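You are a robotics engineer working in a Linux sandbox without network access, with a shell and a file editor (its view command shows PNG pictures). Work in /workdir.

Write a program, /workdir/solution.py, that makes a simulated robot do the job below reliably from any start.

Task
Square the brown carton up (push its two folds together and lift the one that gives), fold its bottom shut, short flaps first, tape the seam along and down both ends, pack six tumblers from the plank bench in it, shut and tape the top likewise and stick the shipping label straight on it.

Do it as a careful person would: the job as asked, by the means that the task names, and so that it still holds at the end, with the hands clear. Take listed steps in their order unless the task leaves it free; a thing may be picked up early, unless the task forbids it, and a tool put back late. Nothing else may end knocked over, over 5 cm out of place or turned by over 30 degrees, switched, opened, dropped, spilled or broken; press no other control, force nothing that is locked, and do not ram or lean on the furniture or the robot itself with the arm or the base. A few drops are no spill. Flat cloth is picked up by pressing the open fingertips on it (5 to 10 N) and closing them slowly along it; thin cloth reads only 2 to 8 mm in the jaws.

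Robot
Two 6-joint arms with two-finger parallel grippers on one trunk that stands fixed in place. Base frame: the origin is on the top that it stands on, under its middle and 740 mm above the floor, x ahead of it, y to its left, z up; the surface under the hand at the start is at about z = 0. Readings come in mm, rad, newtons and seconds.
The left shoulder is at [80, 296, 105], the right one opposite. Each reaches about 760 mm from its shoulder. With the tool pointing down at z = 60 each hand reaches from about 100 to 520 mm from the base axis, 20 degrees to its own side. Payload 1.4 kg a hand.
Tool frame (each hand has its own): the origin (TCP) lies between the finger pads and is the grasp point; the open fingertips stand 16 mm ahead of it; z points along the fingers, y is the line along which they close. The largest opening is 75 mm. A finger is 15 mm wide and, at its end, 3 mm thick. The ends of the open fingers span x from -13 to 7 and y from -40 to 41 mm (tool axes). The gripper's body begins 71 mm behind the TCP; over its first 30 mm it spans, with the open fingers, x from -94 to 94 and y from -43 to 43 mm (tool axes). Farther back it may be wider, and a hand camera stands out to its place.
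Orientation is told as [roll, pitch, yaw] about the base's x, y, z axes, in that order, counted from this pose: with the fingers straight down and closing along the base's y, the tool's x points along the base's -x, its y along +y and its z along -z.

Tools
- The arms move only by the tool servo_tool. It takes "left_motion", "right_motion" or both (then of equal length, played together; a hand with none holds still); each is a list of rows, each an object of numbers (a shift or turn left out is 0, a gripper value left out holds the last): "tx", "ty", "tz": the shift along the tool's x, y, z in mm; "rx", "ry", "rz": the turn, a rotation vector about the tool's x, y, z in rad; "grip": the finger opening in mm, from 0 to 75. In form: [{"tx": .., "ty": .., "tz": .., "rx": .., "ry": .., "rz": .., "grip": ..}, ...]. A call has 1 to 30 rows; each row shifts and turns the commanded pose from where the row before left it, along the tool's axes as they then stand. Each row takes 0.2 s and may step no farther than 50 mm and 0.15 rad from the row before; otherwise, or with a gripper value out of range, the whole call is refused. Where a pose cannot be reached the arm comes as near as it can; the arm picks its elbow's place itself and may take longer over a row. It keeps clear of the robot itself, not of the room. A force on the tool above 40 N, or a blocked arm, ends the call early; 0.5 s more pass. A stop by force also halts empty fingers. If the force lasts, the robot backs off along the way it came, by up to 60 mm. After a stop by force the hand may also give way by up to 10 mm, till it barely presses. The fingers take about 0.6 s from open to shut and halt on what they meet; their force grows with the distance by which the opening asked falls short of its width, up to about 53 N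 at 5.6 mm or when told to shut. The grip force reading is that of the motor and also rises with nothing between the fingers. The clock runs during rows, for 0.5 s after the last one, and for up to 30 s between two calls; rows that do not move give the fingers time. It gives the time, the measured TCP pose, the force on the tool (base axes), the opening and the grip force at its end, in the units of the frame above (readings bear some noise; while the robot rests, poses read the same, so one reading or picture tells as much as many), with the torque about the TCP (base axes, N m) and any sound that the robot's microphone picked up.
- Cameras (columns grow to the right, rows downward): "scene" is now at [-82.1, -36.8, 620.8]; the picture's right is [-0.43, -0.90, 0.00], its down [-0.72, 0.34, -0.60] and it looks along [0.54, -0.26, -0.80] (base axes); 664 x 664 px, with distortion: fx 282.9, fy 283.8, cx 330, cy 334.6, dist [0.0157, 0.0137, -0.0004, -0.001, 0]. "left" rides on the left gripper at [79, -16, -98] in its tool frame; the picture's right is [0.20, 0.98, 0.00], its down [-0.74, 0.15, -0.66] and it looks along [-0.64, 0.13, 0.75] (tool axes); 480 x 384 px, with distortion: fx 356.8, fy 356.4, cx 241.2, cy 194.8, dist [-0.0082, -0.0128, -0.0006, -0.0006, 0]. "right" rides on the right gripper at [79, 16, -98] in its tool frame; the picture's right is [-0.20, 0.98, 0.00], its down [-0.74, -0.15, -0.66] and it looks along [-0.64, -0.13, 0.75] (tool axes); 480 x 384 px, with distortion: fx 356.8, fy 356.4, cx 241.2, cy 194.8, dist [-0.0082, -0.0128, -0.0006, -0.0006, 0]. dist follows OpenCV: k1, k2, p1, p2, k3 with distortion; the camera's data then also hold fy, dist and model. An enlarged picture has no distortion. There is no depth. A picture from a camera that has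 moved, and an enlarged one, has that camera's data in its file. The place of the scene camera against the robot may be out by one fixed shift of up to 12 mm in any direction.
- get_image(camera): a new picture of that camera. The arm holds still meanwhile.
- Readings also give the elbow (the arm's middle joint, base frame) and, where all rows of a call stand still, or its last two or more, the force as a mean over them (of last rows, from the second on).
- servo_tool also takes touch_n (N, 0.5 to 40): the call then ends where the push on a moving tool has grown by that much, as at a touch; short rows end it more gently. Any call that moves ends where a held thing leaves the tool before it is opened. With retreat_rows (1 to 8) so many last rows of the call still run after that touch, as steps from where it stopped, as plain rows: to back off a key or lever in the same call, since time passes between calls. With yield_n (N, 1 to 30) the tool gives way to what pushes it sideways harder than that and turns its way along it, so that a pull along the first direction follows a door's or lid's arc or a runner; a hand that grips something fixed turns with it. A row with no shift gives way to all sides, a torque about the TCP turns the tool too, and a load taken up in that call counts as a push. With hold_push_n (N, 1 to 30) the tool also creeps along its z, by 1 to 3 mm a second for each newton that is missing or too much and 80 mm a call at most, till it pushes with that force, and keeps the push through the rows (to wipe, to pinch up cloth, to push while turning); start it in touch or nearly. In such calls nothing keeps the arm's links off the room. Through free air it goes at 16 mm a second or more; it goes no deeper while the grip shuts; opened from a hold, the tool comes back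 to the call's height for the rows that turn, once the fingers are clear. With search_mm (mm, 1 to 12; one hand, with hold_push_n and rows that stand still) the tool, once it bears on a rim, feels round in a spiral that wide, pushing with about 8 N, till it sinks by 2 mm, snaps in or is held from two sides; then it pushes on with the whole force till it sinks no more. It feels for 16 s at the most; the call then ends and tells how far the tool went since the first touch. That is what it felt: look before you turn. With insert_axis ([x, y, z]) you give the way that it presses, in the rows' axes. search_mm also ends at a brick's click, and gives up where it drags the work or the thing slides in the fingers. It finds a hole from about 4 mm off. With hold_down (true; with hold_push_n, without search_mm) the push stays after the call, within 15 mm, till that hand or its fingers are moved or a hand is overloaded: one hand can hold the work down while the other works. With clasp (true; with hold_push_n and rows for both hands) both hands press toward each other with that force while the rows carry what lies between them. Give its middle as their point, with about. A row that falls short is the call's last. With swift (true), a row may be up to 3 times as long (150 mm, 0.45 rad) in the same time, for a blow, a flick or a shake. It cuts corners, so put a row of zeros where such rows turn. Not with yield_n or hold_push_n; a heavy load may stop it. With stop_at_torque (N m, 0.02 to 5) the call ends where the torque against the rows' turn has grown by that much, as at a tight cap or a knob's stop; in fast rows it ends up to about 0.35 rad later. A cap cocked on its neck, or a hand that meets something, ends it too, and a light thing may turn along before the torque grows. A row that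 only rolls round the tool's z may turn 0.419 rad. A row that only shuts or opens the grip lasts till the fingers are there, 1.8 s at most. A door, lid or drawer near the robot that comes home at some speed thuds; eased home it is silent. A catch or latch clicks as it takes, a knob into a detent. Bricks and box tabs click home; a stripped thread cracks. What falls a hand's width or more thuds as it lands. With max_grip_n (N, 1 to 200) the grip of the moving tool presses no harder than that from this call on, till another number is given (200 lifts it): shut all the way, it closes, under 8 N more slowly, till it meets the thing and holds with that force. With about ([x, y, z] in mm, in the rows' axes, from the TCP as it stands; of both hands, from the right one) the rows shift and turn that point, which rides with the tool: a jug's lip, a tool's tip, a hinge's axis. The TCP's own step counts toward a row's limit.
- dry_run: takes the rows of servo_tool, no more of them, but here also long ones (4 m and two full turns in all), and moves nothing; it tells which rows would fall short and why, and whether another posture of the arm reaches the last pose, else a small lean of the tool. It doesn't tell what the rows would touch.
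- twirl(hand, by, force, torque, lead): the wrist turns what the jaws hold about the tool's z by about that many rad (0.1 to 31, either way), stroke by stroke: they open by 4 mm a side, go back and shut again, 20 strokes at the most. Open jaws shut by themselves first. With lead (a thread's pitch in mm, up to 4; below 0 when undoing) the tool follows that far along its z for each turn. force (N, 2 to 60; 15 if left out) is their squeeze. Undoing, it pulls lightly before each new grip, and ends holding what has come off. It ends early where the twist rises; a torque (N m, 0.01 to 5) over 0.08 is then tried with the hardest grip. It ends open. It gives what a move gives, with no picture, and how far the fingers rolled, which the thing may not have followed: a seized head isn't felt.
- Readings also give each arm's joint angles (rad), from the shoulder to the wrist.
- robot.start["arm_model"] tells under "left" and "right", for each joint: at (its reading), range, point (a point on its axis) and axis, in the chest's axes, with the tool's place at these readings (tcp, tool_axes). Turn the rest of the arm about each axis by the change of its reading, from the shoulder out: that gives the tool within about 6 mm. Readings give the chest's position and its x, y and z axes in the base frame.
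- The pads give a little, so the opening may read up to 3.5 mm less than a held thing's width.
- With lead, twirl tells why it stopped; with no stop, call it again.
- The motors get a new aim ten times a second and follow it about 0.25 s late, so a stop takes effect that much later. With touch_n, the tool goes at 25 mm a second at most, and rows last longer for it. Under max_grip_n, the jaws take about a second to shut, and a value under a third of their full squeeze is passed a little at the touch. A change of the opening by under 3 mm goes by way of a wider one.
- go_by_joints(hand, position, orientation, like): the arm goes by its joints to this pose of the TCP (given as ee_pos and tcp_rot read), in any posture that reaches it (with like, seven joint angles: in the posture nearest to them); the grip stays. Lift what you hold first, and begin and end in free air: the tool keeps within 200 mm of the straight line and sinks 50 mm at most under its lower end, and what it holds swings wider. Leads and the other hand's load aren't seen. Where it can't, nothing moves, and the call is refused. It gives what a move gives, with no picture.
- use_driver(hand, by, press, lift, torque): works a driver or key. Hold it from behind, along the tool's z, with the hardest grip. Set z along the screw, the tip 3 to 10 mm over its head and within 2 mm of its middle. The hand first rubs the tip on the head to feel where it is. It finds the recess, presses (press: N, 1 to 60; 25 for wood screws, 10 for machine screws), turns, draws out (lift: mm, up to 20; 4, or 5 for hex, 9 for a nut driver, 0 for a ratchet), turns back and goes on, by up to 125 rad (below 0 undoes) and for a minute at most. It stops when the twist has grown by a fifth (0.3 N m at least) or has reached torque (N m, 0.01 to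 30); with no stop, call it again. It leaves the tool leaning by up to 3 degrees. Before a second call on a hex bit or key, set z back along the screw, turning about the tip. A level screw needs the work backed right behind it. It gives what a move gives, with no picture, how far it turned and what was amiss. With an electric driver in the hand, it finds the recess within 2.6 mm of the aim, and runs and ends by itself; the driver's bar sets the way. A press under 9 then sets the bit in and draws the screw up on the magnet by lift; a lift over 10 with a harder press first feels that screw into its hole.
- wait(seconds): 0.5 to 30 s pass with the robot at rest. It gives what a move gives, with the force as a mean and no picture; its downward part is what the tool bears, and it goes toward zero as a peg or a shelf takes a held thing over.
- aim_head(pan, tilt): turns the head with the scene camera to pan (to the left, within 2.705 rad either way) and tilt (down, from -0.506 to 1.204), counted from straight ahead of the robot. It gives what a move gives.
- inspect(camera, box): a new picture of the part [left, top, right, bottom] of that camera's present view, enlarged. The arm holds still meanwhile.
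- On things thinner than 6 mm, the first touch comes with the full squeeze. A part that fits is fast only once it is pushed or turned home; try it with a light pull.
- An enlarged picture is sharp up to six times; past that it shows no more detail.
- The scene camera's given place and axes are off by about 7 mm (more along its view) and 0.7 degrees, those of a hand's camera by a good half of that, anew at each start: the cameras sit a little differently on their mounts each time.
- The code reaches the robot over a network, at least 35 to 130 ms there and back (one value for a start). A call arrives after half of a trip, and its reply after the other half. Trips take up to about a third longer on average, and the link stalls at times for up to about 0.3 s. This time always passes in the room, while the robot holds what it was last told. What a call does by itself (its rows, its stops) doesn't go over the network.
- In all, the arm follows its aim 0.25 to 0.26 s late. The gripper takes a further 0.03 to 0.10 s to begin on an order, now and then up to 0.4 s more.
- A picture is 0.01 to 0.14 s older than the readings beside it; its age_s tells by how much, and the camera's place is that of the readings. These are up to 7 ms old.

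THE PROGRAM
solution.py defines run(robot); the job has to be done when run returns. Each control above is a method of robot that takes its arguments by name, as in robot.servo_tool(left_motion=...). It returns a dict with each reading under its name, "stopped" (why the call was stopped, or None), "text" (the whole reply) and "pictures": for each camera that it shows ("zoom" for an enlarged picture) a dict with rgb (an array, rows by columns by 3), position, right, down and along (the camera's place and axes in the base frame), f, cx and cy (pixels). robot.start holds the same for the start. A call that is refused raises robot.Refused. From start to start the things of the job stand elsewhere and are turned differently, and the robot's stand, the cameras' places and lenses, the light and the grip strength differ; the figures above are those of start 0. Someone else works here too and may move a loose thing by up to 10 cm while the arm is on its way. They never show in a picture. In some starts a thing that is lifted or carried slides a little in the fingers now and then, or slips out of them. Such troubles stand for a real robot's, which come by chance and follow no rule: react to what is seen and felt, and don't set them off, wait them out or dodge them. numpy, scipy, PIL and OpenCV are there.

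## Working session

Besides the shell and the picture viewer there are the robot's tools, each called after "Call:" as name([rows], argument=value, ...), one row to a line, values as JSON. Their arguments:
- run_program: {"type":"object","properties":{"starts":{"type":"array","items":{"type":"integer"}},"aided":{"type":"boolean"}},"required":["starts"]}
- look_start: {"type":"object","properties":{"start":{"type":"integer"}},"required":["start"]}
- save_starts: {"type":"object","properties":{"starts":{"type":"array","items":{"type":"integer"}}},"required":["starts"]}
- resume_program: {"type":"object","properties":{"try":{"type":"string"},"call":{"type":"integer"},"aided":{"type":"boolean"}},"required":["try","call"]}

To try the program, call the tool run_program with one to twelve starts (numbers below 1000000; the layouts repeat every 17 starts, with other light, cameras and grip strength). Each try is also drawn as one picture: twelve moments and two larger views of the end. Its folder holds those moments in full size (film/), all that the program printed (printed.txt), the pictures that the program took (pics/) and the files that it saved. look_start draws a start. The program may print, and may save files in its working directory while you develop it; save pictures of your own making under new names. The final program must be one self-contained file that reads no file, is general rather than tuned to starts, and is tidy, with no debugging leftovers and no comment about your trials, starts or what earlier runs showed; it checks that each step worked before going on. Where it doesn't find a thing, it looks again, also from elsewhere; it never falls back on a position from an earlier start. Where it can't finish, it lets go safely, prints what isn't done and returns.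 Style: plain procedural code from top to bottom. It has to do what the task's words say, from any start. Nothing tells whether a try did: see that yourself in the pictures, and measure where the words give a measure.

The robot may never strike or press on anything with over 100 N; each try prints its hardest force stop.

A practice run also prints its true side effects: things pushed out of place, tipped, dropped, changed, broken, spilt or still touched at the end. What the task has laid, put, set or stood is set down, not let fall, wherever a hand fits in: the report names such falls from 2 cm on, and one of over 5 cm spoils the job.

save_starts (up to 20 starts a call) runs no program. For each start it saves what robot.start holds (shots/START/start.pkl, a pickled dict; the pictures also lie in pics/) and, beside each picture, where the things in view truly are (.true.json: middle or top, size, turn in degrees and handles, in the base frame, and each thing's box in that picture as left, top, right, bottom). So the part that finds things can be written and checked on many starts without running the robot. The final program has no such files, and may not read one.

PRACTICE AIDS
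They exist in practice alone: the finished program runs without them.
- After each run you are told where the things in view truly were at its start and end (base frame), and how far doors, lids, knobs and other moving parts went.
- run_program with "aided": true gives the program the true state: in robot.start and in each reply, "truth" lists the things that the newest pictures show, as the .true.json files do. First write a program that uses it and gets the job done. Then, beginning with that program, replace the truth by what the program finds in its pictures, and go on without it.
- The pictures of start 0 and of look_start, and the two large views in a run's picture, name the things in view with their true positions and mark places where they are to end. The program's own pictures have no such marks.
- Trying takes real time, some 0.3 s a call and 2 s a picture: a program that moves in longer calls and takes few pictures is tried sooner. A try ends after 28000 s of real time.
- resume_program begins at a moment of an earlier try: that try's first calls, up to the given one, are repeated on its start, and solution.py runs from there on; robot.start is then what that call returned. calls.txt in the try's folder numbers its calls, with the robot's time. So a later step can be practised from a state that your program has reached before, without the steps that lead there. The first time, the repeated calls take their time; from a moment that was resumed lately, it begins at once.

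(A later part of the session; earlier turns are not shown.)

Call:
run_program(starts=[153,154,155,156,157,159,160,162,163,165,167,169], aided=true)

```text
start 153: the program ran to its end; ended at 1326 s after 825 calls; force stops 0; side effects: none; picture: runs/103_start153/film.png
truly, at the start (base frame, mm): tumbler middle [315.0, -142.0, 29.0], turned -34.0 degrees; brown carton inside top [215.0, -459.0, 74.0], turned -48.0 degrees; tumbler middle [351.0, -256.0, 29.0], turned -64.0 degrees; tumbler middle [171.0, -127.0, 29.0], turned -77.0 degrees; tumbler middle [250.0, -197.0, 29.0], turned -54.0 degrees; tumbler middle [475.0, -276.0, 29.0], turned -133.0 degrees; tumbler middle [272.0, -50.0, 29.0], turned -69.0 degrees; shipping label middle [414.0, -134.0, 75.0], turned -40.0 degrees; brown carton front top flap middle [306.0, -379.0, 2.0], turned to 0.0 degrees (shut 90.0, open 0.0); brown carton left top flap middle [283.0, -359.0, 8.0], turned to 0.0 degrees (shut 90.0, open 0.0); label feeder middle [436.0, -109.0, 38.0], turned -40.0 degrees; brown carton back top flap middle [399.0, -483.0, 11.0], turned to 0.0 degrees (shut 90.0, open 0.0); brown carton left wall middle [225.0, -410.0, 8.0], turned to 2.0 degrees (shut 90.0, open 0.0); brown carton back wall middle [338.0, -537.0, 11.0], turned to 178.0 degrees (shut 90.0, open 0.0); brown carton left bottom flap middle [167.0, -462.0, 8.0], turned to 0.0 degrees (shut 90.0, open 0.0); brown carton front bottom flap middle [184.0, -487.0, 2.0], turned to 0.0 degrees (shut 90.0, open 0.0)
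truly, at the end (base frame, mm): brown carton middle [172.0, 36.0, 47.0], turned 8.0 degrees; tumbler middle [184.0, -74.0, 33.0], turned 170.0 degrees; shipping label middle [184.0, -62.0, 95.0], turned 98.0 degrees; brown carton back top flap middle [192.0, -70.0, 93.0], turned to 90.1 degrees (shut 90.0, open 0.0)
truly, parts that move: brown carton front top flap turns from 90 (shut) to 0 (open) degrees: 0 at the start, 0 to 90.3 on the way, 90.2 at the end; brown carton left top flap turns from 90 (shut) to 0 (open) degrees: 0 at the start, -2.1 to 112.3 on the way, 89.8 at the end; brown carton back top flap turns from 90 (shut) to 0 (open) degrees: 0 at the start, 0 to 90.3 on the way, 90.1 at the end; brown carton left wall turns from 90 (shut) to 0 (open) degrees: 2 at the start, 2 to 135 on the way, 88.2 at the end; brown carton back wall turns from 90 (shut) to 0 (open) degrees: 178 at the start, 45 to 178 on the way, 91.8 at the end; brown carton left bottom flap turns from 90 (shut) to 0 (open) degrees: 0 at the start, 0 to 153 on the way, 89.7 at the end; brown carton front bottom flap turns from 90 (shut) to 0 (open) degrees: 0 at the start, 0 to 90.4 on the way, 90 at the end; brown carton back bottom flap turns from 90 (shut) to 0 (open) degrees: 0 at the start, -3.2 to 90.3 on the way, 90 at the end
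[85] While making room: a move ended early: stopped in row 3 (right hand): the held thing left the tool; the commanded pose is now the measured one
[113] While making room: a tumbler is not where it was
[140] While making room: a tumbler is not where it was
[208] While making room: a tumbler is not where it was
[474] While packing the tumblers: a move ended early: stopped in row 5 (right hand): the held thing left the tool; the commanded pose is now the measured one
calls 825 clock 1326 real 1811

start 154: the program ran to its end; ended at 1037 s after 603 calls; force stops 0; side effects: none; picture: runs/103_start154/film.png
truly, at the start (base frame, mm): tumbler middle [195.0, 112.0, 29.0], turned -94.0 degrees; brown carton inside top [70.0, -47.0, 74.0], turned -88.0 degrees; tumbler middle [309.0, 158.0, 29.0], turned -108.0 degrees; tumbler middle [353.0, -70.0, 29.0], turned 85.0 degrees; tumbler middle [124.0, 98.0, 29.0], turned -89.0 degrees; tumbler middle [308.0, 283.0, 29.0], turned -96.0 degrees; tumbler middle [228.0, 220.0, 29.0], turned -58.0 degrees; shipping label middle [432.0, 66.0, 75.0], turned -114.0 degrees; red tape gun middle [258.0, -422.0, 29.0], turned 5.0 degrees; carton leaflet middle [606.0, -262.0, 133.0], turned -86.0 degrees; brown carton back top flap middle [196.0, -183.0, 11.0], turned to 0.0 degrees (shut 90.0, open 0.0); label feeder middle [462.0, 52.0, 38.0], turned -114.0 degrees; brown carton back wall middle [115.0, -186.0, 11.0], turned to 178.0 degrees (shut 90.0, open 0.0); brown carton front top flap middle [191.0, -43.0, 2.0], turned to 0.0 degrees (shut 90.0, open 0.0); brown carton left top flap middle [186.0, -13.0, 8.0], turned to 0.0 degrees (shut 90.0, open 0.0); brown carton back bottom flap middle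 [33.0, -189.0, 11.0], turned to 0.0 degrees (shut 90.0, open 0.0)
truly, at the end (base frame, mm): brown carton middle [172.0, 40.0, 47.0], turned 10.0 degrees; tumbler middle [181.0, 5.0, 33.0], turned -159.0 degrees; shipping label middle [193.0, -57.0, 95.0], turned -79.0 degrees; brown carton back top flap middle [195.0, -66.0, 93.0], turned to 90.1 degrees (shut 90.0, open 0.0)
truly, parts that move: brown carton back top flap turns from 90 (shut) to 0 (open) degrees: 0 at the start, 0 to 90.3 on the way, 90.1 at the end; brown carton back wall turns from 90 (shut) to 0 (open) degrees: 178 at the start, 45 to 178 on the way, 91.8 at the end; brown carton front top flap turns from 90 (shut) to 0 (open) degrees: 0 at the start, 0 to 90.3 on the way, 90.1 at the end; brown carton left top flap turns from 90 (shut) to 0 (open) degrees: 0 at the start, -1 to 113.1 on the way, 89.8 at the end; brown carton back bottom flap turns from 90 (shut) to 0 (open) degrees: 0 at the start, -1.5 to 90.3 on the way, 90 at the end; brown carton left wall turns from 90 (shut) to 0 (open) degrees: 2 at the start, 2 to 135 on the way, 88.2 at the end; brown carton left bottom flap turns from 90 (shut) to 0 (open) degrees: 0 at the start, 0 to 152.4 on the way, 89.7 at the end; brown carton front bottom flap turns from 90 (shut) to 0 (open) degrees: 0 at the start, -1.5 to 90.3 on the way, 90 at the end
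calls 603 clock 1037 real 1315

start 155: the program ran to its end; ended at 754 s after 448 calls; force stops 0; side effects: none; picture: runs/103_start155/film.png
truly, at the start (base frame, mm): brown carton middle [183.0, -150.0, 2.0], turned -86.0 degrees; tumbler middle [269.0, 6.0, 29.0], turned -106.0 degrees; brown carton inside top [144.0, -153.0, 74.0], turned -86.0 degrees; tumbler middle [337.0, 95.0, 29.0], turned -98.0 degrees; tumbler middle [184.0, 84.0, 29.0], turned -82.0 degrees; tumbler middle [309.0, 208.0, 29.0], turned -109.0 degrees; tumbler middle [212.0, 179.0, 29.0], turned -66.0 degrees; tumbler middle [186.0, 9.0, 29.0], turned -96.0 degrees; shipping label middle [384.0, -43.0, 75.0], turned -92.0 degrees; brown carton back top flap middle [275.0, -283.0, 11.0], turned to 0.0 degrees (shut 90.0, open 0.0); carton leaflet middle [591.0, -367.0, 133.0], turned -81.0 degrees; brown carton back wall middle [194.0, -289.0, 11.0], turned to 178.0 degrees (shut 90.0, open 0.0); brown carton front top flap middle [264.0, -143.0, 2.0], turned to 0.0 degrees (shut 90.0, open 0.0); brown carton left top flap middle [258.0, -114.0, 8.0], turned to 0.0 degrees (shut 90.0, open 0.0); label feeder middle [417.0, -45.0, 38.0], turned -92.0 degrees; red tape gun middle [173.0, -487.0, 29.0], turned 15.0 degrees
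truly, at the end (base frame, mm): brown carton middle [173.0, 27.0, 47.0], turned 9.0 degrees; tumbler middle [423.0, 198.0, 29.0], turned -77.0 degrees; brown carton inside top [184.0, -43.0, 8.0], turned 9.0 degrees; tumbler middle [371.0, 233.0, 22.0], turned -167.0 degrees; tumbler middle [378.0, -281.0, 29.0], turned -153.0 degrees; tumbler middle [253.0, 4.0, 36.0], turned -117.0 degrees; tumbler middle [123.0, -87.0, 36.0], turned -80.0 degrees; tumbler middle [268.0, -64.0, 36.0], turned 99.0 degrees; shipping label middle [434.0, -27.0, 75.0], turned -94.0 degrees; brown carton back top flap middle [202.0, -112.0, 129.0], turned to 1.4 degrees (shut 90.0, open 0.0); brown carton right top flap middle [288.0, -27.0, 125.0], turned to -0.1 degrees (shut 90.0, open 0.0); brown carton front top flap middle [173.0, 27.0, 129.0], turned to 1.3 degrees (shut 90.0, open 0.0); brown carton left top flap middle [86.0, -59.0, 125.0], turned to -1.0 degrees (shut 90.0, open 0.0)
truly, parts that move: brown carton back top flap turns from 90 (shut) to 0 (open) degrees: 0 at the start, 0 to 6.2 on the way, 1.4 at the end; brown carton back wall turns from 90 (shut) to 0 (open) degrees: 178 at the start, 45 to 178 on the way, 92.8 at the end; brown carton front top flap turns from 90 (shut) to 0 (open) degrees: 0 at the start, 0 to 2.5 on the way, 1.3 at the end; brown carton left top flap turns from 90 (shut) to 0 (open) degrees: 0 at the start, -1 to 1.1 on the way, -1 at the end; brown carton left wall turns from 90 (shut) to 0 (open) degrees: 2 at the start, 2 to 135 on the way, 87.2 at the end; brown carton left bottom flap turns from 90 (shut) to 0 (open) degrees: 0 at the start, 0 to 152.5 on the way, 89.9 at the end; brown carton front bottom flap turns from 90 (shut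) to 0 (open) degrees: 0 at the start, 0 to 90.4 on the way, 90.2 at the end; brown carton back bottom flap turns from 90 (shut) to 0 (open) degrees: 0 at the start, -0.2 to 90.3 on the way, 90 at the end
[120] While making room: a move ended early: stopped in row 13 (right hand): the held thing left the tool; the commanded pose is now the measured one
[416] While packing the tumblers: a move ended early: stopped in row 5 (left hand): the held thing left the tool; the commanded pose is now the measured one
[446] While packing the tumblers: no hand can stand a fallen tumbler up
halted
calls 448 clock 753 real 1040

start 156: the program ran to its end; ended at 1108 s after 634 calls; force stops 0; side effects: none; picture: runs/103_start156/film.png
truly, at the start (base frame, mm): brown carton middle [272.0, -392.0, 2.0], turned -45.0 degrees; tumbler middle [346.0, -245.0, 29.0], turned 52.0 degrees; tumbler middle [414.0, -317.0, 29.0], turned -146.0 degrees; tumbler middle [168.0, -18.0, 29.0], turned -45.0 degrees; tumbler middle [226.0, -190.0, 29.0], turned -45.0 degrees; tumbler middle [111.0, -76.0, 29.0], turned -45.0 degrees; tumbler middle [283.0, -133.0, 29.0], turned -45.0 degrees; shipping label middle [398.0, -196.0, 75.0], turned -45.0 degrees; brown carton front top flap middle [330.0, -335.0, 2.0], turned to 0.0 degrees (shut 90.0, open 0.0); brown carton left top flap middle [306.0, -316.0, 8.0], turned to 0.0 degrees (shut 90.0, open 0.0); label feeder middle [421.0, -173.0, 38.0], turned -45.0 degrees; brown carton back top flap middle [429.0, -434.0, 11.0], turned to 0.0 degrees (shut 90.0, open 0.0); brown carton left wall middle [251.0, -371.0, 8.0], turned to 2.0 degrees (shut 90.0, open 0.0); brown carton back wall middle [371.0, -491.0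, 11.0], turned to 178.0 degrees (shut 90.0, open 0.0); brown carton left bottom flap middle [196.0, -426.0, 8.0], turned to 0.0 degrees (shut 90.0, open 0.0); brown carton front bottom flap middle [215.0, -450.0, 2.0], turned to 0.0 degrees (shut 90.0, open 0.0)
truly, at the end (base frame, mm): brown carton middle [173.0, 34.0, 47.0], turned 11.0 degrees; tumbler middle [191.0, -71.0, 33.0], turned 64.0 degrees; tumbler middle [181.0, -6.0, 33.0], turned 43.0 degrees; shipping label middle [197.0, -62.0, 95.0], turned -80.0 degrees; brown carton back top flap middle [198.0, -71.0, 93.0], turned to 90.0 degrees (shut 90.0, open 0.0)
truly, parts that move: brown carton front top flap turns from 90 (shut) to 0 (open) degrees: 0 at the start, 0 to 90.3 on the way, 90.2 at the end; brown carton left top flap turns from 90 (shut) to 0 (open) degrees: 0 at the start, -1.4 to 113.4 on the way, 89.8 at the end; brown carton back top flap turns from 90 (shut) to 0 (open) degrees: 0 at the start, -0.1 to 90.3 on the way, 90 at the end; brown carton left wall turns from 90 (shut) to 0 (open) degrees: 2 at the start, 2 to 135 on the way, 87.8 at the end; brown carton back wall turns from 90 (shut) to 0 (open) degrees: 178 at the start, 45 to 178 on the way, 92.2 at the end; brown carton left bottom flap turns from 90 (shut) to 0 (open) degrees: 0 at the start, 0 to 152.6 on the way, 89.7 at the end; brown carton front bottom flap turns from 90 (shut) to 0 (open) degrees: 0 at the start, 0 to 90.4 on the way, 90 at the end; brown carton back bottom flap turns from 90 (shut) to 0 (open) degrees: 0 at the start, 0 to 90.3 on the way, 90 at the end
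calls 634 clock 1108 real 1454

start 157: the program ran to its end; ended at 125 s after 119 calls; force stops 0; side effects: none; picture: runs/103_start157/film.png
truly, at the start (base frame, mm): tumbler middle [239.0, -89.0, 29.0], turned -45.0 degrees; tumbler middle [400.0, -301.0, 29.0], turned 38.0 degrees; tumbler middle [239.0, -204.0, 29.0], turned -45.0 degrees; tumbler middle [354.0, -204.0, 29.0], turned -45.0 degrees; tumbler middle [296.0, -146.0, 29.0], turned -45.0 degrees; tumbler middle [182.0, -146.0, 29.0], turned -45.0 degrees; shipping label middle [469.0, -267.0, 75.0], turned -45.0 degrees; label feeder middle [492.0, -243.0, 38.0], turned -45.0 degrees; brown carton left top flap middle [376.0, -387.0, 8.0], turned to 0.0 degrees (shut 90.0, open 0.0); brown carton front top flap middle [400.0, -406.0, 2.0], turned to 0.0 degrees (shut 90.0, open 0.0); brown carton left wall middle [322.0, -442.0, 8.0], turned to 2.0 degrees (shut 90.0, open 0.0); brown carton back top flap middle [499.0, -505.0, 11.0], turned to 0.0 degrees (shut 90.0, open 0.0); brown carton left bottom flap middle [267.0, -497.0, 8.0], turned to 0.0 degrees (shut 90.0, open 0.0); brown carton front bottom flap middle [285.0, -521.0, 2.0], turned to 0.0 degrees (shut 90.0, open 0.0); brown carton back wall middle [442.0, -562.0, 11.0], turned to 178.0 degrees (shut 90.0, open 0.0); brown carton back bottom flap middle [384.0, -620.0, 11.0], turned to 0.0 degrees (shut 90.0, open 0.0)
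truly, at the end (base frame, mm): brown carton middle [343.0, -463.0, 2.0], turned -45.0 degrees; tumbler middle [334.0, -299.0, 22.0], turned -65.0 degrees; brown carton inside top [315.0, -491.0, 74.0], turned -45.0 degrees; tumbler middle [354.0, -204.0, 29.0], turned -45.0 degrees; tumbler middle [239.0, -204.0, 29.0], turned -45.0 degrees; tumbler middle [296.0, -146.0, 29.0], turned -45.0 degrees; tumbler middle [182.0, -146.0, 29.0], turned -45.0 degrees; shipping label middle [469.0, -267.0, 75.0], turned -45.0 degrees; tumbler middle [239.0, -89.0, 29.0], turned -45.0 degrees
truly, parts that move: brown carton left top flap turns from 90 (shut) to 0 (open) degrees: 0 at the start, 0 to 0.4 on the way, 0.4 at the end; brown carton front top flap turns from 90 (shut) to 0 (open) degrees: 0 at the start, 0 to 0 on the way, 0 at the end; brown carton left wall turns from 90 (shut) to 0 (open) degrees: 2 at the start, 2 to 2 on the way, 2 at the end; brown carton back top flap turns from 90 (shut) to 0 (open) degrees: 0 at the start, 0 to 0 on the way, 0 at the end; brown carton left bottom flap turns from 90 (shut) to 0 (open) degrees: 0 at the start, 0 to 0 on the way, 0 at the end; brown carton front bottom flap turns from 90 (shut) to 0 (open) degrees: 0 at the start, 0 to 0 on the way, 0 at the end; brown carton back wall turns from 90 (shut) to 0 (open) degrees: 178 at the start, 178 to 178 on the way, 178 at the end; brown carton back bottom flap turns from 90 (shut) to 0 (open) degrees: 0 at the start, 0 to 0 on the way, 0 at the end
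[72] While making room: a move ended early: stopped in row 7 (right hand): the held thing left the tool; the commanded pose is now the measured one
[96] While making room: no hand can stand a fallen tumbler up
[117] While making room: no hand can stand a fallen tumbler up
halted
calls 119 clock 116 real 269

start 159: the program ran to its end; ended at 1266 s after 670 calls; force stops 0; side effects: none; picture: runs/103_start159/film.png
truly, at the start (base frame, mm): tumbler middle [261.0, -50.0, 29.0], turned -55.0 degrees; tumbler middle [19.0, -126.0, 29.0], turned -20.0 degrees; tumbler middle [266.0, -179.0, 29.0], turned -23.0 degrees; tumbler middle [318.0, 9.0, 29.0], turned -47.0 degrees; tumbler middle [354.0, -227.0, 29.0], turned 131.0 degrees; tumbler middle [183.0, -140.0, 29.0], turned -26.0 degrees; shipping label middle [364.0, -103.0, 75.0], turned -65.0 degrees; brown carton back top flap middle [403.0, -379.0, 11.0], turned to 0.0 degrees (shut 90.0, open 0.0); brown carton front top flap middle [273.0, -328.0, 2.0], turned to 0.0 degrees (shut 90.0, open 0.0); brown carton left top flap middle [244.0, -320.0, 8.0], turned to 0.0 degrees (shut 90.0, open 0.0); brown carton back wall middle [374.0, -454.0, 11.0], turned to 178.0 degrees (shut 90.0, open 0.0); label feeder middle [394.0, -89.0, 38.0], turned -65.0 degrees; brown carton left wall middle [215.0, -392.0, 8.0], turned to 2.0 degrees (shut 90.0, open 0.0); brown carton back bottom flap middle [344.0, -530.0, 11.0], turned to 0.0 degrees (shut 90.0, open 0.0); brown carton front bottom flap middle [214.0, -479.0, 2.0], turned to 0.0 degrees (shut 90.0, open 0.0); brown carton left bottom flap middle [187.0, -465.0, 8.0], turned to 0.0 degrees (shut 90.0, open 0.0)
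truly, at the end (base frame, mm): brown carton middle [175.0, 37.0, 47.0], turned 10.0 degrees; tumbler middle [196.0, -74.0, 33.0], turned -138.0 degrees; shipping label middle [192.0, -57.0, 95.0], turned -80.0 degrees; brown carton back top flap middle [200.0, -69.0, 93.0], turned to 90.1 degrees (shut 90.0, open 0.0)
truly, parts that move: brown carton back top flap turns from 90 (shut) to 0 (open) degrees: 0 at the start, 0 to 90.3 on the way, 90.1 at the end; brown carton front top flap turns from 90 (shut) to 0 (open) degrees: 0 at the start, 0 to 90.3 on the way, 90.2 at the end; brown carton left top flap turns from 90 (shut) to 0 (open) degrees: 0 at the start, -1.4 to 112.6 on the way, 89.8 at the end; brown carton back wall turns from 90 (shut) to 0 (open) degrees: 178 at the start, 45 to 178 on the way, 92.7 at the end; brown carton left wall turns from 90 (shut) to 0 (open) degrees: 2 at the start, 2 to 135 on the way, 87.3 at the end; brown carton back bottom flap turns from 90 (shut) to 0 (open) degrees: 0 at the start, -1.5 to 90.3 on the way, 90 at the end; brown carton front bottom flap turns from 90 (shut) to 0 (open) degrees: 0 at the start, 0 to 90.3 on the way, 90 at the end; brown carton left bottom flap turns from 90 (shut) to 0 (open) degrees: 0 at the start, 0 to 152.8 on the way, 89.7 at the end
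[375] While packing the tumblers: a move ended early: stopped in row 5 (right hand): the held thing left the tool; the commanded pose is now the measured one
calls 670 clock 1266 real 1565

start 160: the program ran to its end; ended at 1262 s after 689 calls; force stops 1, the hardest at 40 N; side effects: none; picture: runs/103_start160/film.png
truly, at the start (base frame, mm): brown carton middle [365.0, -514.0, 2.0], turned -52.0 degrees; tumbler middle [494.0, -409.0, 29.0], turned -95.0 degrees; brown carton inside top [334.0, -538.0, 74.0], turned -52.0 degrees; tumbler middle [310.0, -160.0, 29.0], turned -45.0 degrees; tumbler middle [367.0, -217.0, 29.0], turned -45.0 degrees; tumbler middle [310.0, -274.0, 29.0], turned -45.0 degrees; tumbler middle [424.0, -274.0, 29.0], turned -45.0 degrees; tumbler middle [252.0, -217.0, 29.0], turned -45.0 degrees; shipping label middle [540.0, -337.0, 75.0], turned -45.0 degrees; brown carton left bottom flap middle [285.0, -538.0, 8.0], turned to 0.0 degrees (shut 90.0, open 0.0); brown carton front bottom flap middle [301.0, -564.0, 2.0], turned to 0.0 degrees (shut 90.0, open 0.0); brown carton back bottom flap middle [387.0, -674.0, 11.0], turned to 0.0 degrees (shut 90.0, open 0.0); brown carton left wall middle [346.0, -490.0, 8.0], turned to 2.0 degrees (shut 90.0, open 0.0); brown carton right bottom flap middle [409.0, -695.0, 4.0], turned to -0.0 degrees (shut 90.0, open 0.0); brown carton back wall middle [451.0, -624.0, 11.0], turned to 178.0 degrees (shut 90.0, open 0.0); brown carton left top flap middle [407.0, -442.0, 8.0], turned to 0.0 degrees (shut 90.0, open 0.0)
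truly, at the end (base frame, mm): brown carton middle [173.0, 32.0, 47.0], turned 10.0 degrees; tumbler middle [180.0, -2.0, 33.0], turned 15.0 degrees; shipping label middle [183.0, -14.0, 95.0], turned 101.0 degrees; brown carton back top flap middle [197.0, -73.0, 93.0], turned to 90.0 degrees (shut 90.0, open 0.0)
truly, parts that move: brown carton left bottom flap turns from 90 (shut) to 0 (open) degrees: 0 at the start, 0 to 152.7 on the way, 89.7 at the end; brown carton front bottom flap turns from 90 (shut) to 0 (open) degrees: 0 at the start, 0 to 90.3 on the way, 90 at the end; brown carton back bottom flap turns from 90 (shut) to 0 (open) degrees: 0 at the start, -0.2 to 90.3 on the way, 90 at the end; brown carton left wall turns from 90 (shut) to 0 (open) degrees: 2 at the start, 2 to 135 on the way, 87.2 at the end; brown carton right bottom flap turns from 90 (shut) to 0 (open) degrees: -0 at the start, -0 to 152.7 on the way, 89.7 at the end; brown carton back wall turns from 90 (shut) to 0 (open) degrees: 178 at the start, 45 to 178 on the way, 92.8 at the end; brown carton left top flap turns from 90 (shut) to 0 (open) degrees: 0 at the start, -1.2 to 113 on the way, 89.9 at the end; brown carton front top flap turns from 90 (shut) to 0 (open) degrees: 0 at the start, 0 to 90.3 on the way, 90.2 at the end
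[241] While taping the bottom: a move ended early: stopped in row 7 (right hand): the force on the tool passed its limit at 40 N (the readings are from after the stop); the commanded pose is now the measured one
calls 689 clock 1262 real 1574

start 162: the program ran to its end; ended at 1131 s after 657 calls; force stops 0; side effects: none; picture: runs/103_start162/film.png
truly, at the start (base frame, mm): tumbler middle [189.0, 83.0, 29.0], turned -100.0 degrees; brown carton inside top [94.0, -78.0, 74.0], turned -91.0 degrees; tumbler middle [343.0, -130.0, 29.0], turned -110.0 degrees; tumbler middle [199.0, 161.0, 29.0], turned -60.0 degrees; tumbler middle [369.0, 267.0, 29.0], turned -89.0 degrees; tumbler middle [278.0, 168.0, 29.0], turned -63.0 degrees; tumbler middle [208.0, 301.0, 29.0], turned -79.0 degrees; shipping label middle [312.0, 22.0, 75.0], turned -81.0 degrees; carton leaflet middle [588.0, -196.0, 133.0], turned -88.0 degrees; brown carton back top flap middle [213.0, -220.0, 11.0], turned to 0.0 degrees (shut 90.0, open 0.0); red tape gun middle [194.0, -430.0, 29.0], turned 0.0 degrees; label feeder middle [344.0, 26.0, 38.0], turned -81.0 degrees; brown carton back wall middle [132.0, -219.0, 11.0], turned to 178.0 degrees (shut 90.0, open 0.0); brown carton front top flap middle [215.0, -80.0, 2.0], turned to 0.0 degrees (shut 90.0, open 0.0); brown carton left top flap middle [212.0, -50.0, 8.0], turned to 0.0 degrees (shut 90.0, open 0.0); brown carton back bottom flap middle [51.0, -218.0, 11.0], turned to 0.0 degrees (shut 90.0, open 0.0)
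truly, at the end (base frame, mm): brown carton middle [180.0, 34.0, 47.0], turned 10.0 degrees; tumbler middle [184.0, 1.0, 33.0], turned -163.0 degrees; shipping label middle [193.0, -64.0, 95.0], turned -81.0 degrees; brown carton back top flap middle [201.0, -72.0, 93.0], turned to 90.1 degrees (shut 90.0, open 0.0)
truly, parts that move: brown carton back top flap turns from 90 (shut) to 0 (open) degrees: 0 at the start, 0 to 90.3 on the way, 90.1 at the end; brown carton back wall turns from 90 (shut) to 0 (open) degrees: 178 at the start, 45 to 178 on the way, 91.5 at the end; brown carton front top flap turns from 90 (shut) to 0 (open) degrees: 0 at the start, 0 to 90.3 on the way, 90.1 at the end; brown carton left top flap turns from 90 (shut) to 0 (open) degrees: 0 at the start, -1.7 to 113.1 on the way, 89.8 at the end; brown carton back bottom flap turns from 90 (shut) to 0 (open) degrees: 0 at the start, -0.7 to 90.3 on the way, 90 at the end; brown carton left wall turns from 90 (shut) to 0 (open) degrees: 2 at the start, 2 to 135 on the way, 88.5 at the end; brown carton left bottom flap turns from 90 (shut) to 0 (open) degrees: 0 at the start, 0 to 152.4 on the way, 89.7 at the end; brown carton front bottom flap turns from 90 (shut) to 0 (open) degrees: 0 at the start, 0 to 90.3 on the way, 90 at the end
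[395] While packing the tumblers: a tumbler is not where it was
calls 657 clock 1131 real 1472

start 163: the program ran to its end; ended at 1113 s after 620 calls; force stops 0; side effects: none; picture: runs/103_start163/film.png
truly, at the start (base frame, mm): tumbler middle [333.0, 63.0, 29.0], turned -112.0 degrees; brown carton inside top [109.0, -148.0, 74.0], turned -82.0 degrees; tumbler middle [193.0, 18.0, 29.0], turned -90.0 degrees; tumbler middle [302.0, -44.0, 29.0], turned -83.0 degrees; tumbler middle [275.0, 144.0, 29.0], turned -120.0 degrees; tumbler middle [163.0, 197.0, 29.0], turned -97.0 degrees; tumbler middle [152.0, 91.0, 29.0], turned -106.0 degrees; shipping label middle [297.0, -167.0, 75.0], turned -84.0 degrees; label feeder middle [330.0, -163.0, 38.0], turned -84.0 degrees; brown carton back top flap middle [248.0, -269.0, 11.0], turned to 0.0 degrees (shut 90.0, open 0.0); carton leaflet middle [616.0, -335.0, 133.0], turned -90.0 degrees; brown carton back wall middle [168.0, -280.0, 11.0], turned to 178.0 degrees (shut 90.0, open 0.0); brown carton front top flap middle [228.0, -130.0, 2.0], turned to 0.0 degrees (shut 90.0, open 0.0); red tape gun middle [219.0, -500.0, 29.0], turned -8.0 degrees; brown carton left top flap middle [220.0, -101.0, 8.0], turned to 0.0 degrees (shut 90.0, open 0.0); brown carton back bottom flap middle [87.0, -292.0, 11.0], turned to 0.0 degrees (shut 90.0, open 0.0)
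truly, at the end (base frame, mm): brown carton middle [177.0, 34.0, 47.0], turned 8.0 degrees; tumbler middle [191.0, -73.0, 33.0], turned 25.0 degrees; shipping label middle [191.0, -56.0, 95.0], turned -80.0 degrees; brown carton back top flap middle [199.0, -71.0, 93.0], turned to 89.9 degrees (shut 90.0, open 0.0)
truly, parts that move: brown carton back top flap turns from 90 (shut) to 0 (open) degrees: 0 at the start, 0 to 90.3 on the way, 89.9 at the end; brown carton back wall turns from 90 (shut) to 0 (open) degrees: 178 at the start, 45 to 178 on the way, 92.8 at the end; brown carton front top flap turns from 90 (shut) to 0 (open) degrees: 0 at the start, 0 to 90.1 on the way, 90 at the end; brown carton left top flap turns from 90 (shut) to 0 (open) degrees: 0 at the start, -1.8 to 106 on the way, 89.7 at the end; brown carton back bottom flap turns from 90 (shut) to 0 (open) degrees: 0 at the start, 0 to 90.3 on the way, 90 at the end; brown carton left wall turns from 90 (shut) to 0 (open) degrees: 2 at the start, 2 to 135 on the way, 87.2 at the end; brown carton left bottom flap turns from 90 (shut) to 0 (open) degrees: 0 at the start, 0 to 152.6 on the way, 89.7 at the end; brown carton front bottom flap turns from 90 (shut) to 0 (open) degrees: 0 at the start, 0 to 90.4 on the way, 90 at the end
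calls 620 clock 1113 real 1383

start 165: the program ran to its end; ended at 1099 s after 613 calls; force stops 0; side effects: none; picture: runs/103_start165/film.png
truly, at the start (base frame, mm): brown carton middle [316.0, -478.0, 2.0], turned -26.0 degrees; tumbler middle [398.0, -177.0, 29.0], turned -14.0 degrees; brown carton inside top [299.0, -513.0, 74.0], turned -26.0 degrees; tumbler middle [376.0, -321.0, 29.0], turned -38.0 degrees; tumbler middle [297.0, -277.0, 29.0], turned -58.0 degrees; tumbler middle [450.0, -280.0, 29.0], turned -43.0 degrees; tumbler middle [309.0, -126.0, 29.0], turned -40.0 degrees; tumbler middle [236.0, -200.0, 29.0], turned -49.0 degrees; shipping label middle [552.0, -396.0, 75.0], turned -18.0 degrees; brown carton left bottom flap middle [256.0, -535.0, 8.0], turned to 0.0 degrees (shut 90.0, open 0.0); brown carton front bottom flap middle [281.0, -551.0, 2.0], turned to 0.0 degrees (shut 90.0, open 0.0); brown carton left wall middle [289.0, -465.0, 8.0], turned to 2.0 degrees (shut 90.0, open 0.0); brown carton back bottom flap middle [407.0, -611.0, 11.0], turned to 0.0 degrees (shut 90.0, open 0.0); brown carton left top flap middle [323.0, -395.0, 8.0], turned to 0.0 degrees (shut 90.0, open 0.0); brown carton back wall middle [443.0, -538.0, 11.0], turned to 178.0 degrees (shut 90.0, open 0.0); brown carton front top flap middle [351.0, -404.0, 2.0], turned to 0.0 degrees (shut 90.0, open 0.0)
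truly, at the end (base frame, mm): brown carton middle [177.0, 36.0, 47.0], turned 11.0 degrees; tumbler middle [185.0, 0.0, 33.0], turned 50.0 degrees; shipping label middle [182.0, -5.0, 95.0], turned 99.0 degrees; brown carton back top flap middle [201.0, -69.0, 93.0], turned to 89.8 degrees (shut 90.0, open 0.0)
truly, parts that move: brown carton left bottom flap turns from 90 (shut) to 0 (open) degrees: 0 at the start, 0 to 153 on the way, 89.7 at the end; brown carton front bottom flap turns from 90 (shut) to 0 (open) degrees: 0 at the start, 0 to 90.4 on the way, 90 at the end; brown carton left wall turns from 90 (shut) to 0 (open) degrees: 2 at the start, 2 to 135 on the way, 88.1 at the end; brown carton back bottom flap turns from 90 (shut) to 0 (open) degrees: 0 at the start, -0.1 to 90.4 on the way, 90 at the end; brown carton left top flap turns from 90 (shut) to 0 (open) degrees: 0 at the start, -1 to 113.6 on the way, 89.9 at the end; brown carton back wall turns from 90 (shut) to 0 (open) degrees: 178 at the start, 45 to 178 on the way, 91.9 at the end; brown carton front top flap turns from 90 (shut) to 0 (open) degrees: 0 at the start, 0 to 90.3 on the way, 90.2 at the end; brown carton back top flap turns from 90 (shut) to 0 (open) degrees: 0 at the start, 0 to 90.3 on the way, 89.8 at the end
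calls 613 clock 1098 real 1360

start 167: the program ran to its end; ended at 710 s after 412 calls; force stops 0; side effects: none; picture: runs/103_start167/film.png
truly, at the start (base frame, mm): tumbler middle [296.0, -146.0, 29.0], turned -45.0 degrees; tumbler middle [239.0, -89.0, 29.0], turned -45.0 degrees; tumbler middle [354.0, -204.0, 29.0], turned -45.0 degrees; tumbler middle [296.0, -261.0, 29.0], turned -45.0 degrees; tumbler middle [239.0, -204.0, 29.0], turned -45.0 degrees; tumbler middle [182.0, -146.0, 29.0], turned -45.0 degrees; shipping label middle [469.0, -267.0, 75.0], turned -45.0 degrees; label feeder middle [492.0, -243.0, 38.0], turned -45.0 degrees; brown carton left top flap middle [376.0, -387.0, 8.0], turned to 0.0 degrees (shut 90.0, open 0.0); brown carton front top flap middle [400.0, -406.0, 2.0], turned to 0.0 degrees (shut 90.0, open 0.0); brown carton left wall middle [322.0, -442.0, 8.0], turned to 2.0 degrees (shut 90.0, open 0.0); brown carton back top flap middle [499.0, -505.0, 11.0], turned to 0.0 degrees (shut 90.0, open 0.0); brown carton left bottom flap middle [267.0, -497.0, 8.0], turned to 0.0 degrees (shut 90.0, open 0.0); brown carton front bottom flap middle [285.0, -521.0, 2.0], turned to 0.0 degrees (shut 90.0, open 0.0); brown carton back wall middle [442.0, -562.0, 11.0], turned to 178.0 degrees (shut 90.0, open 0.0); brown carton back bottom flap middle [384.0, -620.0, 11.0], turned to 0.0 degrees (shut 90.0, open 0.0)
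truly, at the end (base frame, mm): brown carton middle [176.0, 31.0, 47.0], turned 10.0 degrees; tumbler middle [402.0, -143.0, 29.0], turned -18.0 degrees; brown carton inside top [189.0, -40.0, 8.0], turned 10.0 degrees; tumbler middle [400.0, -43.0, 29.0], turned -21.0 degrees; tumbler middle [524.0, -140.0, 29.0], turned 49.0 degrees; tumbler middle [378.0, 51.0, 29.0], turned 102.0 degrees; tumbler middle [350.0, 102.0, 22.0], turned 0.0 degrees; tumbler middle [258.0, 10.0, 37.0], turned -127.0 degrees; shipping label middle [469.0, -267.0, 75.0], turned -45.0 degrees; brown carton back top flap middle [207.0, -108.0, 129.0], turned to 1.4 degrees (shut 90.0, open 0.0); brown carton right top flap middle [292.0, -21.0, 125.0], turned to -0.0 degrees (shut 90.0, open 0.0); brown carton front top flap middle [176.0, 31.0, 129.0], turned to 0.9 degrees (shut 90.0, open 0.0); brown carton left top flap middle [92.0, -57.0, 125.0], turned to 1.3 degrees (shut 90.0, open 0.0)
truly, parts that move: brown carton left top flap turns from 90 (shut) to 0 (open) degrees: 0 at the start, 0 to 1.3 on the way, 1.3 at the end; brown carton front top flap turns from 90 (shut) to 0 (open) degrees: 0 at the start, 0 to 1.9 on the way, 0.9 at the end; brown carton left wall turns from 90 (shut) to 0 (open) degrees: 2 at the start, 2 to 135 on the way, 87.3 at the end; brown carton back top flap turns from 90 (shut) to 0 (open) degrees: 0 at the start, -0.1 to 7.9 on the way, 1.4 at the end; brown carton left bottom flap turns from 90 (shut) to 0 (open) degrees: 0 at the start, 0 to 153.2 on the way, 89.9 at the end; brown carton front bottom flap turns from 90 (shut) to 0 (open) degrees: 0 at the start, 0 to 90.4 on the way, 90.3 at the end; brown carton back wall turns from 90 (shut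) to 0 (open) degrees: 178 at the start, 45 to 178 on the way, 92.7 at the end; brown carton back bottom flap turns from 90 (shut) to 0 (open) degrees: 0 at the start, -0.1 to 90.3 on the way, 89.9 at the end
[316] While packing the tumblers: a tumbler is not where it was
[355] While packing the tumblers: a move ended early: stopped in row 2 (left hand): the held thing left the tool; the commanded pose is now the measured one
[384] While packing the tumblers: no hand can stand a fallen tumbler up
[410] While packing the tumblers: no hand can stand a fallen tumbler up
halted
calls 412 clock 709 real 983

start 169: the program ran to its end; ended at 1189 s after 651 calls; force stops 1, the hardest at 40 N; side effects: none; picture: runs/103_start169/film.png
truly, at the start (base frame, mm): brown carton middle [343.0, -463.0, 2.0], turned -45.0 degrees; tumbler middle [296.0, -261.0, 29.0], turned -45.0 degrees; tumbler middle [296.0, -146.0, 29.0], turned -45.0 degrees; tumbler middle [239.0, -89.0, 29.0], turned -45.0 degrees; tumbler middle [182.0, -146.0, 29.0], turned -45.0 degrees; tumbler middle [239.0, -204.0, 29.0], turned -45.0 degrees; tumbler middle [354.0, -204.0, 29.0], turned -45.0 degrees; shipping label middle [469.0, -267.0, 75.0], turned -45.0 degrees; label feeder middle [492.0, -243.0, 38.0], turned -45.0 degrees; brown carton left top flap middle [376.0, -387.0, 8.0], turned to 0.0 degrees (shut 90.0, open 0.0); brown carton front top flap middle [400.0, -406.0, 2.0], turned to 0.0 degrees (shut 90.0, open 0.0); brown carton left wall middle [322.0, -442.0, 8.0], turned to 2.0 degrees (shut 90.0, open 0.0); brown carton back top flap middle [499.0, -505.0, 11.0], turned to 0.0 degrees (shut 90.0, open 0.0); brown carton left bottom flap middle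 [267.0, -497.0, 8.0], turned to 0.0 degrees (shut 90.0, open 0.0); brown carton front bottom flap middle [285.0, -521.0, 2.0], turned to 0.0 degrees (shut 90.0, open 0.0); brown carton back wall middle [442.0, -562.0, 11.0], turned to 178.0 degrees (shut 90.0, open 0.0)
truly, at the end (base frame, mm): brown carton middle [176.0, 31.0, 47.0], turned 10.0 degrees; tumbler middle [191.0, -75.0, 33.0], turned 23.0 degrees; tumbler middle [182.0, -6.0, 33.0], turned -116.0 degrees; shipping label middle [191.0, -63.0, 95.0], turned 99.0 degrees; brown carton back top flap middle [197.0, -74.0, 93.0], turned to 90.0 degrees (shut 90.0, open 0.0)
truly, parts that move: brown carton left top flap turns from 90 (shut) to 0 (open) degrees: 0 at the start, -1.6 to 112.3 on the way, 89.7 at the end; brown carton front top flap turns from 90 (shut) to 0 (open) degrees: 0 at the start, 0 to 90.3 on the way, 90 at the end; brown carton left wall turns from 90 (shut) to 0 (open) degrees: 2 at the start, 2 to 135 on the way, 88.7 at the end; brown carton back top flap turns from 90 (shut) to 0 (open) degrees: 0 at the start, 0 to 90.3 on the way, 90 at the end; brown carton left bottom flap turns from 90 (shut) to 0 (open) degrees: 0 at the start, 0 to 152.4 on the way, 89.7 at the end; brown carton front bottom flap turns from 90 (shut) to 0 (open) degrees: 0 at the start, -1.5 to 90.3 on the way, 90 at the end; brown carton back wall turns from 90 (shut) to 0 (open) degrees: 178 at the start, 45 to 178 on the way, 91.3 at the end; brown carton back bottom flap turns from 90 (shut) to 0 (open) degrees: 0 at the start, -1.5 to 90.3 on the way, 90 at the end
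[238] While taping the bottom: a move ended early: stopped in row 7 (right hand): the force on the tool passed its limit at 40 N (the readings are from after the stop); the commanded pose is now the measured one
calls 651 clock 1188 real 1471
```

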